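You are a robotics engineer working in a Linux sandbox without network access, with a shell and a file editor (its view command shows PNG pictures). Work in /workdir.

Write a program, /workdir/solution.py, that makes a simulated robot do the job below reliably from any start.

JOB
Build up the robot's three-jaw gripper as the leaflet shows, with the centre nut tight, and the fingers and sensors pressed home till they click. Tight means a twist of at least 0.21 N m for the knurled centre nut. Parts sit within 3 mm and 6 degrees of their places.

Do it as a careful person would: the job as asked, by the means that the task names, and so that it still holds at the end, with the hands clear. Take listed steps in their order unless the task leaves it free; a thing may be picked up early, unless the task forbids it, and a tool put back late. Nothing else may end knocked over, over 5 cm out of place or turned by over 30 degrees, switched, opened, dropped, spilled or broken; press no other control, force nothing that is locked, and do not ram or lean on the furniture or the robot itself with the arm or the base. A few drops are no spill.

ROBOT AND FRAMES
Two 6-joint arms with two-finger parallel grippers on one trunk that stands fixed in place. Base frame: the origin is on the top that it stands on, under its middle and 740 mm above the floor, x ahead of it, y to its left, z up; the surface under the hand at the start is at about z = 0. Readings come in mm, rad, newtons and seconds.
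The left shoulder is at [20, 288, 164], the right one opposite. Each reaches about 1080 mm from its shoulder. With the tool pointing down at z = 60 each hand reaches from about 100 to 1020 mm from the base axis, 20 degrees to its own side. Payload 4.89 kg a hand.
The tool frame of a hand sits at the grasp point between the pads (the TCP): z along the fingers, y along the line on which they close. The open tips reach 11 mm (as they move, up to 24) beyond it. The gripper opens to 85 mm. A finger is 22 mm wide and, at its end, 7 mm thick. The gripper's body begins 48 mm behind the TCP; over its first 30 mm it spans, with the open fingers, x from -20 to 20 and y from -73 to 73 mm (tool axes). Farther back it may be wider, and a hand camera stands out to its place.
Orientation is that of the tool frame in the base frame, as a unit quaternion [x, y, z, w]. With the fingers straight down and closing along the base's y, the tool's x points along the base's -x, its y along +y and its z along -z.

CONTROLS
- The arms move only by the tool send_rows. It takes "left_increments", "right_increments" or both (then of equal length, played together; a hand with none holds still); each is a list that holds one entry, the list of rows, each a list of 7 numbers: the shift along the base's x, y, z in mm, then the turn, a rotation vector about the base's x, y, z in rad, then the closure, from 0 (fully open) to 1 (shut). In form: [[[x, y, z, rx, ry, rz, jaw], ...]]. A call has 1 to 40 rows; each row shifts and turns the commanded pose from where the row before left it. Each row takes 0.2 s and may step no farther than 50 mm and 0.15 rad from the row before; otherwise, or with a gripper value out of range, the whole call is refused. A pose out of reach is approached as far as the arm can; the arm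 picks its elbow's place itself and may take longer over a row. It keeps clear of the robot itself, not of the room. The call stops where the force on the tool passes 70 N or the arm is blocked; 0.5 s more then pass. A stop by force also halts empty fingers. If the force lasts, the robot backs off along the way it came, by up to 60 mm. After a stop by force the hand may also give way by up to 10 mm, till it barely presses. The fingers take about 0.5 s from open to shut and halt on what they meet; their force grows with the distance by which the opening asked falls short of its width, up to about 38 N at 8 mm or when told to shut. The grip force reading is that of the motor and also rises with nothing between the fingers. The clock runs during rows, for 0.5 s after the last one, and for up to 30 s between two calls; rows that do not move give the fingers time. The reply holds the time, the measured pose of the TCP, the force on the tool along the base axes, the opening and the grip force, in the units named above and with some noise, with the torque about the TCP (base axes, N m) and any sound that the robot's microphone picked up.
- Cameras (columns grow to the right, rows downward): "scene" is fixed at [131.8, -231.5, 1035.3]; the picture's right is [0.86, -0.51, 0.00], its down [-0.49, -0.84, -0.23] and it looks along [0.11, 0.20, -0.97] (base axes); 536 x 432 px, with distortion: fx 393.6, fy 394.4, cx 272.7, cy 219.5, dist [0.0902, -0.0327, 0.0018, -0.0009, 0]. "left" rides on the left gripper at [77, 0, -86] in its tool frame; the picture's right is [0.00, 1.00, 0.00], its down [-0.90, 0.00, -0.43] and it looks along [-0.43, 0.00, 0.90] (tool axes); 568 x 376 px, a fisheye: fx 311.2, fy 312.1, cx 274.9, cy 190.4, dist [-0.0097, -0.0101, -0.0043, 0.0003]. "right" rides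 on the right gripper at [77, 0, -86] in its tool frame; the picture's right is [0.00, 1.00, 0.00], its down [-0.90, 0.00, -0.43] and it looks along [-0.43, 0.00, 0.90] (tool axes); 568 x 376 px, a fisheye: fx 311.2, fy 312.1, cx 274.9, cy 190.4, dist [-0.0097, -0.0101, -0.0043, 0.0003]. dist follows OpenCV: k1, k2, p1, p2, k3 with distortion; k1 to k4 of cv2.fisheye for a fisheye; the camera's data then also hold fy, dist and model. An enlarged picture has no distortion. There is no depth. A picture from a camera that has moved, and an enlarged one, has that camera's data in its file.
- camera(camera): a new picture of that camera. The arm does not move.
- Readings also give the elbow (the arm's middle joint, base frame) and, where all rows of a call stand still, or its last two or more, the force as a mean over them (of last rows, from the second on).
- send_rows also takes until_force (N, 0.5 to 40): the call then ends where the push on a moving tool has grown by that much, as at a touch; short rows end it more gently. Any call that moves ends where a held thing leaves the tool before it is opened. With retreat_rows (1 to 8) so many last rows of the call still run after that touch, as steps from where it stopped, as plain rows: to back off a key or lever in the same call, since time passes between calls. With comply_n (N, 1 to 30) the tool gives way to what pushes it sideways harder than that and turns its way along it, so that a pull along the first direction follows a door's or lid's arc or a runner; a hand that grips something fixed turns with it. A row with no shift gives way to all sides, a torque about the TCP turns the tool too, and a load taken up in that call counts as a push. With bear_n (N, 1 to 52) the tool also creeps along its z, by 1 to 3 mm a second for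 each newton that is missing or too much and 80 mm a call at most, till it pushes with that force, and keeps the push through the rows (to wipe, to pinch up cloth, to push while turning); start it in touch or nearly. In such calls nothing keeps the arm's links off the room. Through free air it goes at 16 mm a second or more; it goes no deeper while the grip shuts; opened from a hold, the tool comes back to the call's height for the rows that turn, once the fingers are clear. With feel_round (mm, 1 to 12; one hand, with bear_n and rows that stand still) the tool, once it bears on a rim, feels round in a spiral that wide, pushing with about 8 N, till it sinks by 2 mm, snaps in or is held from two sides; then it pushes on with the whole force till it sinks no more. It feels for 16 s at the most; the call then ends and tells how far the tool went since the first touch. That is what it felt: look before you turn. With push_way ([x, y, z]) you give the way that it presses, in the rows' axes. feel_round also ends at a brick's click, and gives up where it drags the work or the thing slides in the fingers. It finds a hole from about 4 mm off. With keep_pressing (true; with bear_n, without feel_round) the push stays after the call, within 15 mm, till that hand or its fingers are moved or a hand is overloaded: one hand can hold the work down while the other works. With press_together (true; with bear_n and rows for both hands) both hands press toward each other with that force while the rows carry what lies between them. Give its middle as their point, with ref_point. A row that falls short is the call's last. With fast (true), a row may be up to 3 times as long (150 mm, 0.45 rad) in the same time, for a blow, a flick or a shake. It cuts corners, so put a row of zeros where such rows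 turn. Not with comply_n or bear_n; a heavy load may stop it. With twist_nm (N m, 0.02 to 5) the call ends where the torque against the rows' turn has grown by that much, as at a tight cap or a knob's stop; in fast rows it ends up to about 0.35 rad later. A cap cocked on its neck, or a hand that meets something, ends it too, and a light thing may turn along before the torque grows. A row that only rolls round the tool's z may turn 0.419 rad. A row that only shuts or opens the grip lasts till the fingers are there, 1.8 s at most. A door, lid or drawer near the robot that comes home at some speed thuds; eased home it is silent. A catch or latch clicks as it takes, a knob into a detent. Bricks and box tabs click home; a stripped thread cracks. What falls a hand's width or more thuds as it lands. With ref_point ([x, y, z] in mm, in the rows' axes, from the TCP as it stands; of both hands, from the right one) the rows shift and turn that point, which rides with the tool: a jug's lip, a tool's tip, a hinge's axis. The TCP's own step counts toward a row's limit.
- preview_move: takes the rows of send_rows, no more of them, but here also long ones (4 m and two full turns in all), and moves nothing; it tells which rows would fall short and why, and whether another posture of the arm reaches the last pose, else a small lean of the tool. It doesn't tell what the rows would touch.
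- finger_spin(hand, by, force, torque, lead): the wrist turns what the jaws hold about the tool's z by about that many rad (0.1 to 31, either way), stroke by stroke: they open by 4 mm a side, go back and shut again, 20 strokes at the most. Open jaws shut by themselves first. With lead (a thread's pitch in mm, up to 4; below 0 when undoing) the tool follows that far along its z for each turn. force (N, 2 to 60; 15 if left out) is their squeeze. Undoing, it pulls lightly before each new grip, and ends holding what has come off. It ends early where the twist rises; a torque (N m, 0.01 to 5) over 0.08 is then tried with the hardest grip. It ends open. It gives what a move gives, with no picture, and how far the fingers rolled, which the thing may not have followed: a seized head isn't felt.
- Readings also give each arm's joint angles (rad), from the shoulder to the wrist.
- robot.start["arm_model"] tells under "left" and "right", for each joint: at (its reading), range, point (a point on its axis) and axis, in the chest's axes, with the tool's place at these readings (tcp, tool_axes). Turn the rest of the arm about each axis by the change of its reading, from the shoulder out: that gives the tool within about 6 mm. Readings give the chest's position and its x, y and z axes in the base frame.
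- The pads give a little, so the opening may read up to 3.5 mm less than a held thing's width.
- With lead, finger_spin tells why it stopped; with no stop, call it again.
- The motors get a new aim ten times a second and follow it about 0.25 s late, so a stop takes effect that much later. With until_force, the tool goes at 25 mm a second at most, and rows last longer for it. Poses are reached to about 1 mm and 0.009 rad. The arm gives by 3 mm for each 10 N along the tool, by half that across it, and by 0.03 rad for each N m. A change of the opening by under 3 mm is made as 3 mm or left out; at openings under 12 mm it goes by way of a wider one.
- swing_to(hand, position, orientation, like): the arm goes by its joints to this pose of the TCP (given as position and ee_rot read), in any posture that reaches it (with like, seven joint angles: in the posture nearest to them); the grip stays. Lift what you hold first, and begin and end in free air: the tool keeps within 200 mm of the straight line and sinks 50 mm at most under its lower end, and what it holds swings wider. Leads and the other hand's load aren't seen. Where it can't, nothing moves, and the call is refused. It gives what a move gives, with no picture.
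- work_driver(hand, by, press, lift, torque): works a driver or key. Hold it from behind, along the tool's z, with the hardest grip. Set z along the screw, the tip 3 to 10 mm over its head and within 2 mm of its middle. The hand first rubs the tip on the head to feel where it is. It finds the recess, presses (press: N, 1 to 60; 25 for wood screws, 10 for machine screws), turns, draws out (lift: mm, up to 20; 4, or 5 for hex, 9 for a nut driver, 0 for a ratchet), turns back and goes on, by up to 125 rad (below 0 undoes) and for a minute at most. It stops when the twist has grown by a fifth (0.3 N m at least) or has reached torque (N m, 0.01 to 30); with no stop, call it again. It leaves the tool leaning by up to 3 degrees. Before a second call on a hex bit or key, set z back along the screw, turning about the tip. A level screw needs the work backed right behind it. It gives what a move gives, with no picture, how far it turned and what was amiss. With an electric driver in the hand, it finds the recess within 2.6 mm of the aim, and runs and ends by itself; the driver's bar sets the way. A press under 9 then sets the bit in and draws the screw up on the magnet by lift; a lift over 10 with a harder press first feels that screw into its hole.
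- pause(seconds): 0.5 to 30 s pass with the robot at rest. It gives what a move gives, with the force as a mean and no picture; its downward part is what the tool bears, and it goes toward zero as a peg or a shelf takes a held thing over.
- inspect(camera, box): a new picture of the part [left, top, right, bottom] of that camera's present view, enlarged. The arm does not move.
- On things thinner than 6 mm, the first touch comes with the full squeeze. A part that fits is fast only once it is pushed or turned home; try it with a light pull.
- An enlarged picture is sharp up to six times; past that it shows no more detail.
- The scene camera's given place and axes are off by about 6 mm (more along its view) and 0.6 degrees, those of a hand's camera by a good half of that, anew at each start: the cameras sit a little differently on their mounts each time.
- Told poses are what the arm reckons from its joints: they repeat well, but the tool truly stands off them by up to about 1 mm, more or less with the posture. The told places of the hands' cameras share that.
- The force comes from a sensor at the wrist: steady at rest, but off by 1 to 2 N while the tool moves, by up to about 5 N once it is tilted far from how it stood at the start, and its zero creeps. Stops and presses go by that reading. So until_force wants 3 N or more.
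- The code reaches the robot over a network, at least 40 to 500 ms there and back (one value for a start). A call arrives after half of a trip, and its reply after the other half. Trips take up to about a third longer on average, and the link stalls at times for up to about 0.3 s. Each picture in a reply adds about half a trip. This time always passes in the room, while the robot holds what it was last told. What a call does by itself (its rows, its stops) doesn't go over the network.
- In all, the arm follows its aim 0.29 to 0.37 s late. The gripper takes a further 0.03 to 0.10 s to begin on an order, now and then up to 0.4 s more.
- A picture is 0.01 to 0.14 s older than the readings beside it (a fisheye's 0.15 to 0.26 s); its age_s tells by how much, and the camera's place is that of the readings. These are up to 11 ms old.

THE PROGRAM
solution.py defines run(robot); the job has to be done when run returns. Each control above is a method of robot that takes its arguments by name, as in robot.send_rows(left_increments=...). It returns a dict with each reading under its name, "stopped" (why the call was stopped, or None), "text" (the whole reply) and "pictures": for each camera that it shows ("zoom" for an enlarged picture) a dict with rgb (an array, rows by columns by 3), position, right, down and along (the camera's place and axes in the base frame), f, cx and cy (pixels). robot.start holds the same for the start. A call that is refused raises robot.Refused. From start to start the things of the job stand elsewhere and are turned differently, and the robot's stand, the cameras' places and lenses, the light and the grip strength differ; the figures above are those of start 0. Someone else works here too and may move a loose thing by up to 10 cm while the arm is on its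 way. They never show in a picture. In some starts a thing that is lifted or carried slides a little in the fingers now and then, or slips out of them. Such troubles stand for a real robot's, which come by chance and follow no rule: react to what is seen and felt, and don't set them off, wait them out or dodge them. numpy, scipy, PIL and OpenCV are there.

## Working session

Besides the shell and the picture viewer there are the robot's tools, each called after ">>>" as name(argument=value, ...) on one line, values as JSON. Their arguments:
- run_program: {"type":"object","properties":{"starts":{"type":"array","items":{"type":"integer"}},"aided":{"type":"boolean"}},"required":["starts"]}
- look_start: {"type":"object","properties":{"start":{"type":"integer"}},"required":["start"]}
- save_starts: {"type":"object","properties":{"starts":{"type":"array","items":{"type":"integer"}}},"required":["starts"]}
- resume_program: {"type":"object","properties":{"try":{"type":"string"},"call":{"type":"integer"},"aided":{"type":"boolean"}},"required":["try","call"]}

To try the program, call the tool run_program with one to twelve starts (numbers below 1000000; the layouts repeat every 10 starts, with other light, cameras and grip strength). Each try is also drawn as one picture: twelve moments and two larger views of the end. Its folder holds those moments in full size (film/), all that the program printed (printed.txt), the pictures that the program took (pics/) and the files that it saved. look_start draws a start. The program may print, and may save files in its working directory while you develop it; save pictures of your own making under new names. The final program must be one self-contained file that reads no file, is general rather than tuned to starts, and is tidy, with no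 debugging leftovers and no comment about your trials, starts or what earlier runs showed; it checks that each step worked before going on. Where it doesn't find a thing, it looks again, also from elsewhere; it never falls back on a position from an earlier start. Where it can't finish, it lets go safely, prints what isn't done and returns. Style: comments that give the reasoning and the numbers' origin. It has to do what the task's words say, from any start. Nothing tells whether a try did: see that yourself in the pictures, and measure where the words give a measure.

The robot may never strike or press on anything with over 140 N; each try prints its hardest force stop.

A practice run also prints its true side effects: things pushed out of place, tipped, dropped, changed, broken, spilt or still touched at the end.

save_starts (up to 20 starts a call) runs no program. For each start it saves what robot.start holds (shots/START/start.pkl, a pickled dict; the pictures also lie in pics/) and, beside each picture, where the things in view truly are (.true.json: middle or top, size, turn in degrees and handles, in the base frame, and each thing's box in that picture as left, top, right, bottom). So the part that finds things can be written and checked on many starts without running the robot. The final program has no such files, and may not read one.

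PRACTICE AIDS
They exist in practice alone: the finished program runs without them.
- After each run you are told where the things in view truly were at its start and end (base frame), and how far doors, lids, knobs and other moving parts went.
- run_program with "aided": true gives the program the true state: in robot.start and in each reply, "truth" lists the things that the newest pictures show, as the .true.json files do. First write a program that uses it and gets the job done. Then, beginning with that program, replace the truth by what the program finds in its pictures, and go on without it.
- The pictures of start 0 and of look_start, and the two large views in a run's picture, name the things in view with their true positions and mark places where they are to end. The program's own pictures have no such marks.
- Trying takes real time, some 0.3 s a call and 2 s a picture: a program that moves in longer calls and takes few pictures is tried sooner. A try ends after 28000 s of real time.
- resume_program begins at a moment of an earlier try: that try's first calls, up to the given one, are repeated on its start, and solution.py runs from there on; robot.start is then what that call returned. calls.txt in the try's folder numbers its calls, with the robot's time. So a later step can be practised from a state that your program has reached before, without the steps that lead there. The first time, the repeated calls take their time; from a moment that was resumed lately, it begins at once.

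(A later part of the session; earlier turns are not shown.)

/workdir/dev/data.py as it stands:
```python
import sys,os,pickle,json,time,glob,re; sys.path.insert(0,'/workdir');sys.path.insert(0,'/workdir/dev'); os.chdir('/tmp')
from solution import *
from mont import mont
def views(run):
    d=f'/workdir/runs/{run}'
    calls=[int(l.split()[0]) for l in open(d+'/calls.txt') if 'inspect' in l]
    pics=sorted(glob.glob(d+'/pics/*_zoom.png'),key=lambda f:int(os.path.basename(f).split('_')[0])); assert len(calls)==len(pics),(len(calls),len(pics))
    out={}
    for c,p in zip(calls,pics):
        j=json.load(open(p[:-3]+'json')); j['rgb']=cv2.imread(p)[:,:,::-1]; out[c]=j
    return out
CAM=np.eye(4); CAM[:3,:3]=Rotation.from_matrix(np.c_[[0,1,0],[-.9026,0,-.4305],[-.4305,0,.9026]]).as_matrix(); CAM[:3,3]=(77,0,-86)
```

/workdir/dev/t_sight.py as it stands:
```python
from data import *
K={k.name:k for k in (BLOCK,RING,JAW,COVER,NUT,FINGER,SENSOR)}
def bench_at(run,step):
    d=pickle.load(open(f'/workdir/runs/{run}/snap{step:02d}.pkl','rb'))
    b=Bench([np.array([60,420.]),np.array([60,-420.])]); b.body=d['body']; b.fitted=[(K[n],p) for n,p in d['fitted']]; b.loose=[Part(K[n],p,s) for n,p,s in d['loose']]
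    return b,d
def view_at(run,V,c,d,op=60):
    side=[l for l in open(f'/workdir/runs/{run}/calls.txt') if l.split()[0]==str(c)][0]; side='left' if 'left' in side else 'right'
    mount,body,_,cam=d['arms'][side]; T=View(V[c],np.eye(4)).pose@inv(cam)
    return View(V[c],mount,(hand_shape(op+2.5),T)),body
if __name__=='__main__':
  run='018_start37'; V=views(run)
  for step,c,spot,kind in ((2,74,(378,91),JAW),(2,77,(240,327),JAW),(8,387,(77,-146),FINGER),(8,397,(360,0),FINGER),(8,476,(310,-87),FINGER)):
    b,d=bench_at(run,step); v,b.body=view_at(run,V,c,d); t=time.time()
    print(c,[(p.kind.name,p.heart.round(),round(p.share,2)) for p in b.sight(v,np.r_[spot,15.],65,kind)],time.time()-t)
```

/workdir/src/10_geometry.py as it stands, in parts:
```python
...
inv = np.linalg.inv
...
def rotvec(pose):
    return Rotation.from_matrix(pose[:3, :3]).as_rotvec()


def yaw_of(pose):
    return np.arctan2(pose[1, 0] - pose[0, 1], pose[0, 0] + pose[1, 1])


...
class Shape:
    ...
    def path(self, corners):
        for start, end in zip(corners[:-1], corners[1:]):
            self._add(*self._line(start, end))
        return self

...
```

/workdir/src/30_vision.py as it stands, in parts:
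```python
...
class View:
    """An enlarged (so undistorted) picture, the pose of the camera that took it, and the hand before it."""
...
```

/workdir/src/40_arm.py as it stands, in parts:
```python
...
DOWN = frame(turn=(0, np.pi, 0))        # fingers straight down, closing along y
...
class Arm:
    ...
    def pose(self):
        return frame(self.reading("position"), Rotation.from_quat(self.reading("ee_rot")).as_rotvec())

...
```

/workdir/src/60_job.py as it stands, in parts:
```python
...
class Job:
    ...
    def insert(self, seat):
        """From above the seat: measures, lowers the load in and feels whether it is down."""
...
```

View /tmp/m.png

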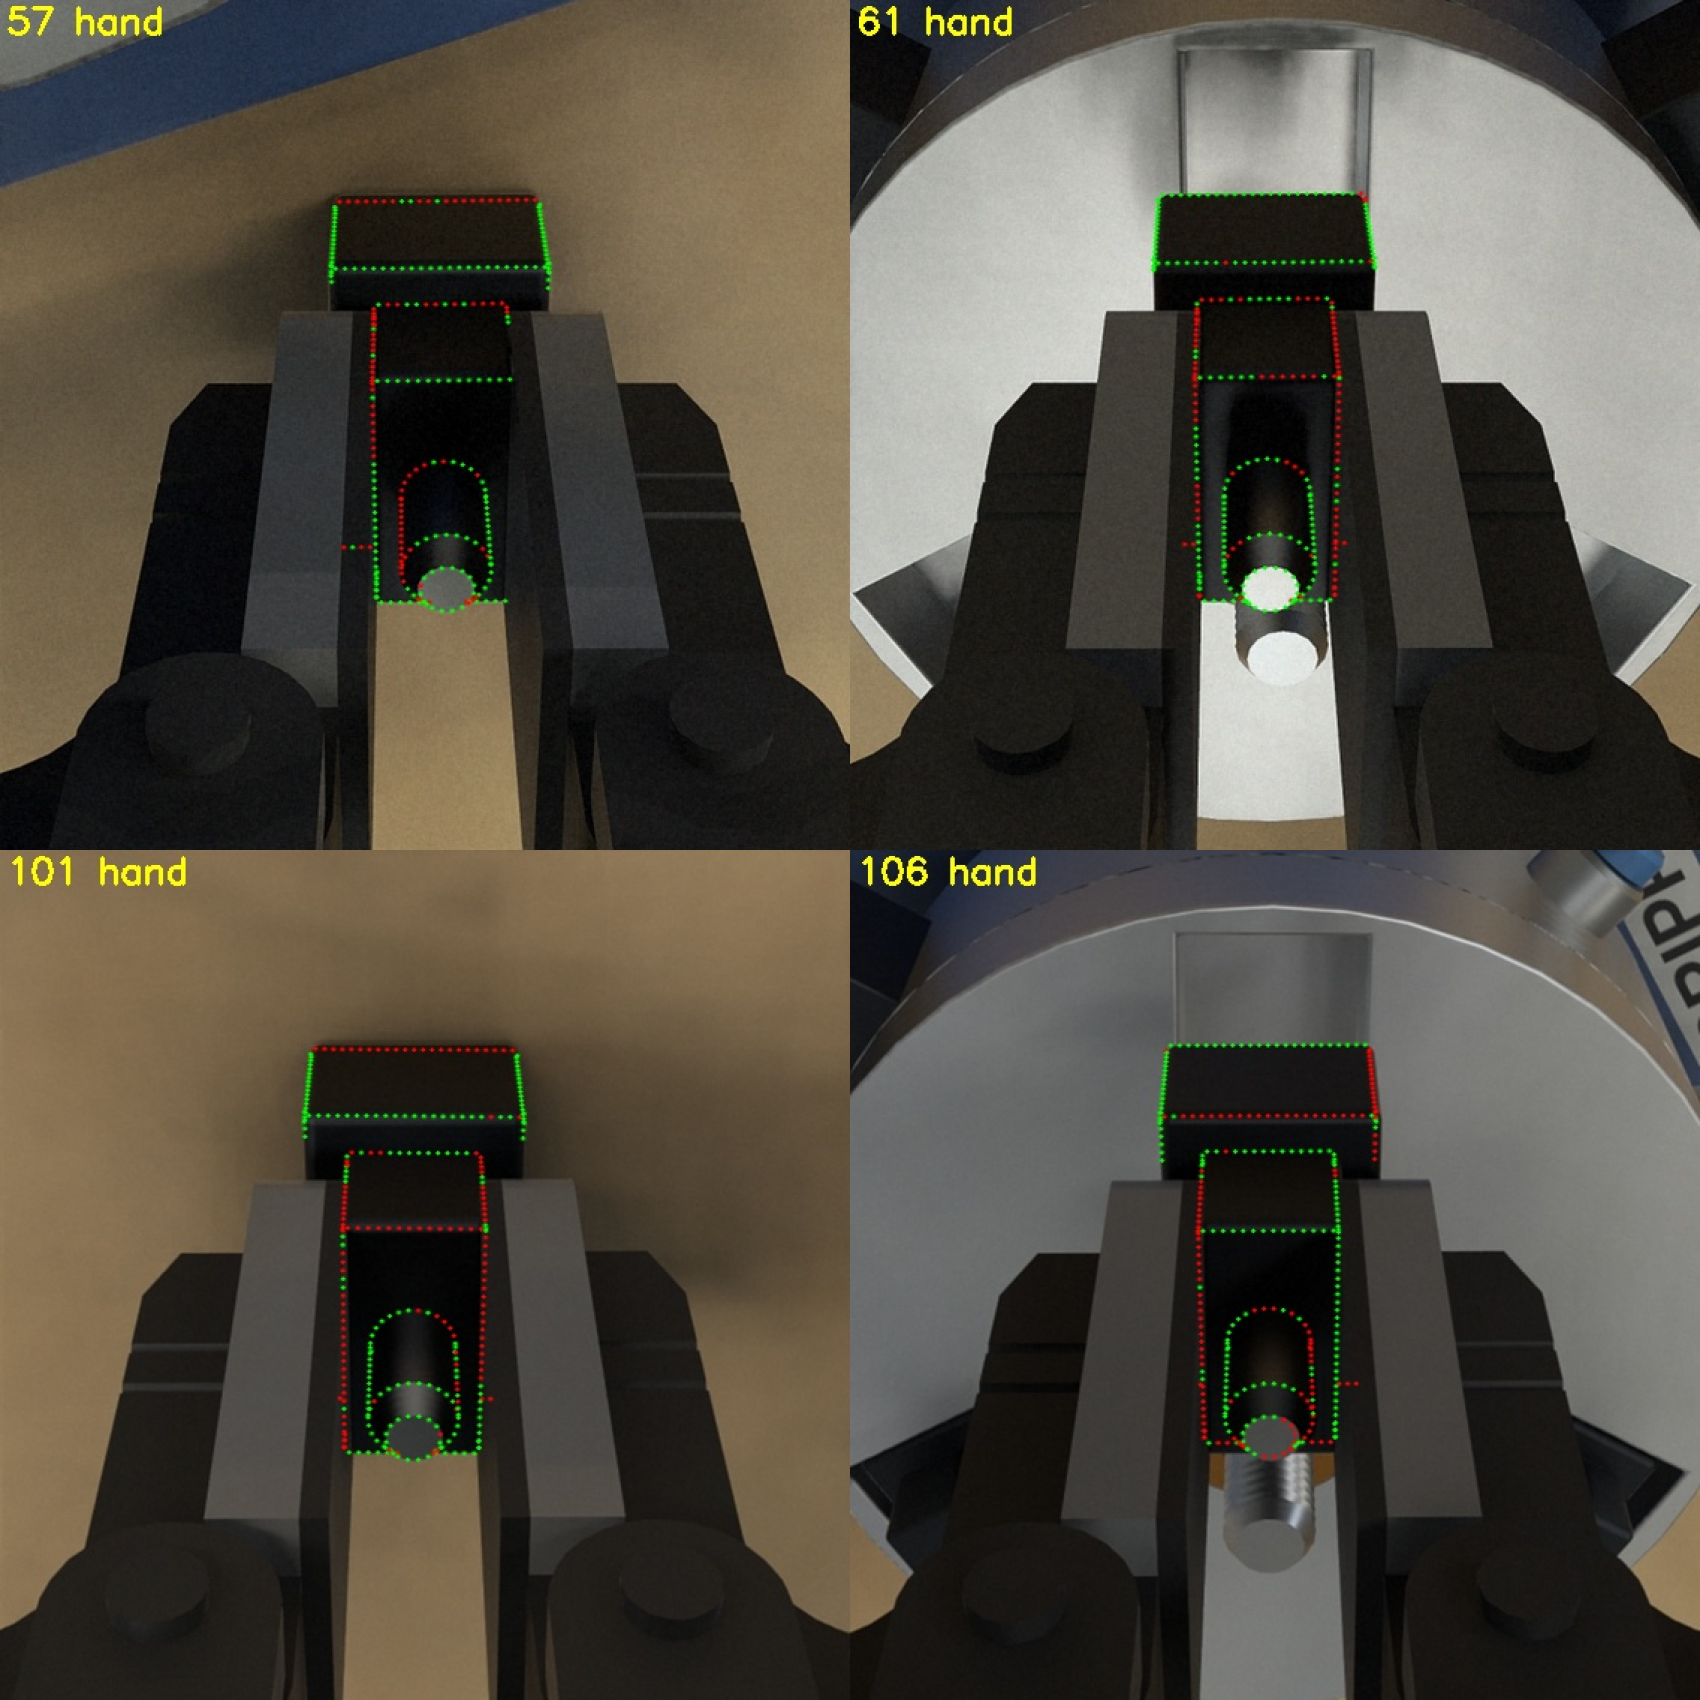

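```bash
cd /workdir && python3 - <<'E'
import sys; sys.path.insert(0,'dev')
from t_sight import *
V=views('026_start58')
for c in (57,61): print({k:v for k,v in V[c].items() if k!='rgb'})
rows=[]
for f in sorted(glob.glob('/workdir/runs/026_start58/study*.pkl')+glob.glob('/workdir/runs/026_start60/study*.pkl'))[:7]:
    d=pickle.load(open(f,'rb'))
    for p,h in zip(d['pics'],d['hands']):
        C=inv(h)@View(p,np.eye(4)).pose
        print(f[-22:],C[:3,3].round(2),np.degrees(rotvec(inv(CAM)@C)).round(2),p['cx'],p['cy'],round(p['f']))
E
```

```text
{'position': [236.2, 29.2, 122.8], 'right': [-0.9431, 0.3326, 0.0007], 'down': [0.3002, 0.8504, 0.4321], 'along': [0.1432, 0.4078, -0.9017], 'f': 1178.2, 'cx': 275.1, 'cy': 92.7, 'age_s': 0.222}
{'position': [366.1, 1.9, 213.4], 'right': [-0.0078, -1.0, 0.0026], 'down': [-0.9021, 0.0082, 0.4314], 'along': [-0.4315, 0.0011, -0.9021], 'f': 1178.2, 'cx': 258.2, 'cy': 92.5, 'age_s': 0.218}
_start58/study0193.pkl [ 76.77  -0.79 -86.38] [ 0.09 -0.1   0.02] 279.6 351.4 609
_start58/study0193.pkl [ 76.77   1.36 -86.38] [-0.14  0.    0.09] 282.3 344.3 618
_start58/study0211.pkl [ 76.22  -0.53 -86.04] [-0.12 -0.09 -0.  ] 282.2 358.6 607
_start58/study0211.pkl [ 77.3    0.46 -86.13] [0.03 0.19 0.02] 283.5 342.9 615
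_start58/study0229.pkl [ 77.45   0.75 -86.42] [0.09 0.01 0.05] 291.4 368.9 593
_start58/study0229.pkl [ 76.29  -0.88 -86.38] [ 0.03  0.02 -0.02] 277.1 342.0 619
_start60/study0184.pkl [ 76.72  -0.87 -86.8 ] [ 0.01 -0.06 -0.03] 293.7 538.8 1526
_start60/study0184.pkl [ 77.07   0.6  -86.47] [0.06 0.1  0.13] 288.6 558.7 1554
_start60/study0215.pkl [ 76.18   0.24 -86.06] [-0.1  -0.02  0.14] 283.4 544.0 1526
_start60/study0215.pkl [ 77.12  -0.38 -86.19] [ 0.12 -0.11  0.04] 299.4 564.3 1552
_start60/study0252.pkl [ 76.27   0.11 -86.28] [-0.06  0.04  0.03] 304.6 546.2 1791
_start60/study0252.pkl [ 77.57  -0.56 -86.43] [ 0.04 -0.04 -0.02] 301.5 593.5 1801
_start60/study0288.pkl [ 76.07  -0.18 -86.49] [-0.   -0.02  0.02] 288.6 533.7 1528
_start60/study0288.pkl [ 77.31  -0.36 -86.46] [ 0.11  0.01 -0.01] 285.9 558.7 1570
```

```bash
cd /workdir && python3 - <<'E'
import sys; sys.path.insert(0,'dev')
from t_sight import *
for run in ('026_start58','026_start60','026_start54','026_start51','019_start45'):
    print(run)
    for f in sorted(glob.glob(f'/workdir/runs/{run}/study*.pkl'))[:5]:
        d=pickle.load(open(f,'rb')); o=[]
        for p,h in zip(d['pics'],d['hands']):
            H=View(p,np.eye(4)).pose@inv(CAM)
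            o.append('%s yaw %4d bias %s'%(h[:3,3].round().astype(int),np.degrees(yaw_of(h@DOWN)),(H-h)[:3,3].round(1)))
        print('  ',' | '.join(o))
E
```

```text
026_start58
   [259   0 185] yaw  -90 bias [-1.  -0.1  0.3] | [260   4 185] yaw   89 bias [-1.3  0.4  0.6]
   [259   1 186] yaw -149 bias [-1.2  0.1  0.2] | [262   3 185] yaw   60 bias [-0.9  0.1  0.1]
   [259   1 184] yaw   30 bias [-0.9  0.4  0.3] | [253  -4 186] yaw -119 bias [-1.  -0.2  0.3]
026_start60
   [189  93 184] yaw  150 bias [0.3 1.  0.8] | [163 138 185] yaw  -60 bias [0.5 0.6 0.3]
   [275 119 185] yaw   60 bias [0.4 0.9 0.2] | [318 145 185] yaw -150 bias [-0.1  0.7 -0.1]
   [285 112 186] yaw   30 bias [0.6 0.6 0.4] | [335 139 184] yaw -150 bias [0.3 0.9 0.2]
   [320 120 185] yaw   60 bias [0.7 0.7 0.5] | [364 147 186] yaw -150 bias [0.3 0.6 0.2]
026_start54
   [241 117 210] yaw  -90 bias [-0.2  0.4  0.5] | [252  60 211] yaw   90 bias [-0.5  0.5  0.1]
   [264 144 210] yaw    0 bias [-0.2  0.6  0.1] | [324 142 211] yaw  179 bias [-0.5  0.5  0.3]
   [304 143 211] yaw   60 bias [-0.1  0.7  0.4] | [306 198 211] yaw  -89 bias [-0.2  0.7  0.6]
026_start51
   [164  60 184] yaw -179 bias [ 0.3 -1.1  0.2] | [114 111 183] yaw  -90 bias [ 0.5 -0.9  0.6]
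   [286 112 185] yaw -150 bias [ 0.4 -1.   0.3] | [258  65 185] yaw   60 bias [ 0.8 -0.6  0.2]
   [320 120 184] yaw   30 bias [ 0.9 -0.5  0.3] | [365 145 185] yaw -150 bias [ 0.5 -1.   0.3]
019_start45
   [259   0 185] yaw  149 bias [-1.   0.   0.2] | [267   1 185] yaw    0 bias [-1.   0.5  0.2]
   [260   0 184] yaw  149 bias [-0.8 -0.3  0.1] | [268  32 185] yaw  -90 bias [-0.1 -0.5 -0.1]
   [ 276 -165  194] yaw  -60 bias [-0.7 -0.6 -0. ] | [ 328 -191  195] yaw  150 bias [-0.6 -0.4 -0.1]
   [234 -97 211] yaw -120 bias [-0.5 -0.4 -0.1] | [ 208 -143  210] yaw   60 bias [-0.7 -0.2 -0. ]
   [ 269 -178  210] yaw   90 bias [-0.5 -0.4 -0.2] | [ 297 -129  211] yaw -120 bias [-0.2 -0.6  0.2]
```

```bash
cd /workdir; ls; wc -l src/*.py; cat mk.sh; cat src/40_arm.py
```

```text
__pycache__
dev
mk.sh
pics
runs
shots
solution.py
src
src_v1
start0
v
   11 src/00_head.py
  193 src/10_geometry.py
  170 src/20_parts.py
  243 src/30_vision.py
  175 src/40_arm.py
  189 src/50_bench.py
  652 src/60_job.py
 1633 total
#!/bin/bash
# ./mk.sh            -> final build (DEV lines stripped);  ./mk.sh dev/hooks.py [more] -> dev build
cd /workdir
if [ $# -eq 0 ]; then cat src/*.py | grep -v '#DEV$' > solution.py; else cat src/*.py "$@" > solution.py; fi
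python3 -m py_compile solution.py


# ---------------------------------------------------------------- the arms

DOWN = frame(turn=(0, np.pi, 0))        # fingers straight down, closing along y
WRIST = (0, 0, -242)                    # where the last two axes meet, from arm_model as the links below


def tool(at, yaw=0.0, lean=0.0):
    """A tool pose. The camera looks along the yaw; a lean below 0 brings it lower."""
    return upright(at, yaw) @ frame(turn=(0, lean, 0)) @ DOWN


def at_height(pose, z):
    return raised(pose, z - pose[2, 3])


class Link:
    """The robot, its newest readings and what it has heard."""

    def __init__(self, robot):
        self.robot, self.now = robot, robot.start
        self.heard = ""

    def call(self, control, **arguments):
        try:
            reply = getattr(self.robot, control)(**arguments)
        except self.robot.Refused as refusal:
            raise Setback(f"{control} was refused: {refusal}") from refusal
        if "left_position" in reply:
            self.now = reply
        self.heard += "".join(line for line in reply["text"].splitlines() if "heard" in line)
        return reply

    def clicked(self):
        return "snap" in self.heard or "click" in self.heard


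class Arm:
    def __init__(self, link, side):
        self.link, self.side = link, side
        self.sign = 1 if side == "left" else -1
        start = link.robot.start
        self.foot = np.array(start["arm_model"][side]["point"][0][:2])
        self.lens = start["pictures"][side]
        self.camera = inv(self.pose) @ View(self.lens, np.eye(4)).pose     # as told, in the tool frame
        self.mount = np.eye(4)          # how the camera truly sits on that place
        self.body = None                # the body's pose as this arm reckons it
        self.closure = 0.0

    def reading(self, name):
        return np.array(self.link.now[f"{self.side}_{name}"], float)

    @property
    def pose(self):
        return frame(self.reading("position"), Rotation.from_quat(self.reading("ee_rot")).as_rotvec())

    @property
    def opening(self):
        return float(self.reading("opening"))

    def heading(self, pose):
        """The way the arm points for this pose: its wrist is 133 mm beside the arm's plane."""
        x, y = apply(pose, WRIST)[:2] - self.foot
        return np.arctan2(y, x) + self.sign * np.arcsin(min(1, 133 / np.hypot(x, y)))

    def links(self, pose):
        """Points along the arm at this pose, from the hand to the end of the forearm."""
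        aside, wrist = polar(1, self.heading(pose) + np.pi / 2), apply(pose, WRIST)
        joint = wrist - 100 * unit(np.cross(pose[:3, 2], aside))
        chain = [wrist + 50 * pose[:3, 2], wrist, joint, joint + 127 * self.sign * aside]
        return np.vstack([np.linspace(a, b, 3) for a, b in zip(chain[:-1], chain[1:])])

    def roll(self, pose):
        """The last joint's angle at this pose; it can go to 175 degrees either way."""
        return wrapped(yaw_of(pose @ DOWN) - self.heading(pose))

    def shifted(self, pose, spot):
        """The pose moved over another spot, and turned only as far as keeps the last joint off its ends."""
        moved = frame((*(spot - pose[:2, 3]), 0)) @ pose
        roll = self.roll(pose) + self.heading(pose) - self.heading(moved)
        return upright(moved[:3, 3], np.clip(roll, -2.8, 2.8) - roll) @ frame(turn=rotvec(pose))

    def rows(self, poses, pace, turn_pace):
        """Rows along straight lines through the poses, turning the way round that the wrist can."""
        rows, last = [], self.pose
        for goal in poses:
            start = last
            yaws = np.array([self.heading(end) + self.roll(end) for end in (start, goal)])
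            leans = np.array([rotvec(upright(yaw=-yaw) @ end @ DOWN) for yaw, end in zip(yaws, (start, goal))])
            places = np.array([start[:3, 3], goal[:3, 3]])
            turn = abs(yaws[1] - yaws[0]) + norm(leans[1] - leans[0])
            count = int(max(norm(places[1] - places[0]) / pace, turn / turn_pace)) + 1
            for k in range(1, count + 1):
                mix = np.array([1 - k / count, k / count])
                pose = upright(mix @ places, mix @ yaws) @ frame(turn=mix @ leans) @ DOWN
                rows.append(np.r_[pose[:3, 3] - last[:3, 3], rotvec(pose @ inv(last)), self.closure].tolist())
                last = pose
        return rows

    def rest(self, count):
        return [[0.0] * 6 + [self.closure]] * count

    def send(self, rows, **options):
        """Plays rows, 40 to a call, until one is stopped."""
        for first in range(0, len(rows), 40):
            reply = self.link.call("send_rows", **{f"{self.side}_increments": [rows[first:first + 40]]}, **options)
            if reply["stopped"]:
                break
        return reply

    def reaches(self, *poses):
        """Whether the arm can go through these poses, by the robot's own preview."""
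        if abs(self.roll(poses[-1])) > rad(170):
            return False
        rows = self.rows(poses, 300, 0.7)
        reply = self.link.call("preview_move", **{f"{self.side}_increments": [rows]})
        return "fall short" not in reply["text"]

    def move(self, *poses, pace=35.0):
        """Goes through free air. Two rows of rest let the arm (0.37 s late) stand still for a picture."""
        for route in (poses, poses[-1:], poses[-1:]):
            reply = self.send(self.rows(route, pace, 0.14) + self.rest(2))
            if reply["stopped"]:
                raise Setback(reply["stopped"])
            error = inv(poses[-1]) @ self.pose
            if norm(error[:3, 3]) < 4 and norm(rotvec(error)) < 0.04:
                return
        raise Setback(f"the {self.side} arm fell short")

    def line_up(self, pose):
        """Takes out the sideways miss at the fingertips, as far as the arm's 1 mm steps allow."""
        for _ in range(3):
            miss = (apply(pose, (0, 0, 35)) - apply(self.pose, (0, 0, 35)))[:2]
            if norm(miss) < 0.55:
                break
            self.send([[*miss.tolist(), 0, 0, 0, 0, self.closure]] + self.rest(1))

    def lower(self, depth, pace, force):
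        """Goes straight down until it touches. Returns whether it did."""
        return bool(self.send(self.rows([raised(self.pose, -depth)], pace, 0.1), until_force=force)["stopped"])

    def press(self, force, **options):
        self.send(self.rest(2 if options else 6), bear_n=force, push_way=[0, 0, -1], **options)
        log('    pressed', force, self.pose[:3, 3], self.reading("contact_force"))  #DEV

    def ease(self):
        """Takes the strain off by the arm's stated give: 0.3 mm for each N, half that across."""
        for _ in range(3):
            load = self.reading("contact_force")
            if norm(load) < 7:
                break
            self.send([[*(load * (0.1, 0.1, 0.27)).tolist(), 0, 0, 0, self.closure]] + self.rest(1))

    def aim_opening(self, opening):
        self.closure = float(np.clip(1 - opening / 85, 0, 1))

    def open_to(self, opening):
        self.aim_opening(opening)
        self.send(self.rest(3))

    def look(self, points, margin=8.0):
        """An enlarged picture that holds the points and margin mm around them."""
        local = apply(inv(self.pose @ self.camera @ self.mount), np.atleast_2d(points))
        off_axis = norm(local[:, :2], axis=1, keepdims=True).clip(1e-6)
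        angle = np.arctan2(off_axis, local[:, 2:])
        bent = angle * (1 + sum(k * angle ** (2 * i + 2) for i, k in enumerate(self.lens["dist"][:4])))
        pixels = local[:, :2] / off_axis * bent * self.lens["f"] + (self.lens["cx"], self.lens["cy"])
        size = np.array(self.lens["rgb"].shape[1::-1])
        # A box under a sixth of the picture's width would show no more detail.
        side = np.ptp(pixels, axis=0).max() + 2 * margin * self.lens["f"] / norm(local, axis=1).mean()
        side = int(np.clip(side, size[0] / 6, size[1]))
        corner = np.clip((pixels.min(0) + pixels.max(0) - side) / 2, 0, size - side).astype(int)
        reply = self.link.call("inspect", camera=self.side, box=np.r_[corner, corner + side].tolist())
        return View(reply["pictures"]["zoom"], self.mount, (hand_shape(self.opening + 2.5), self.pose))
```

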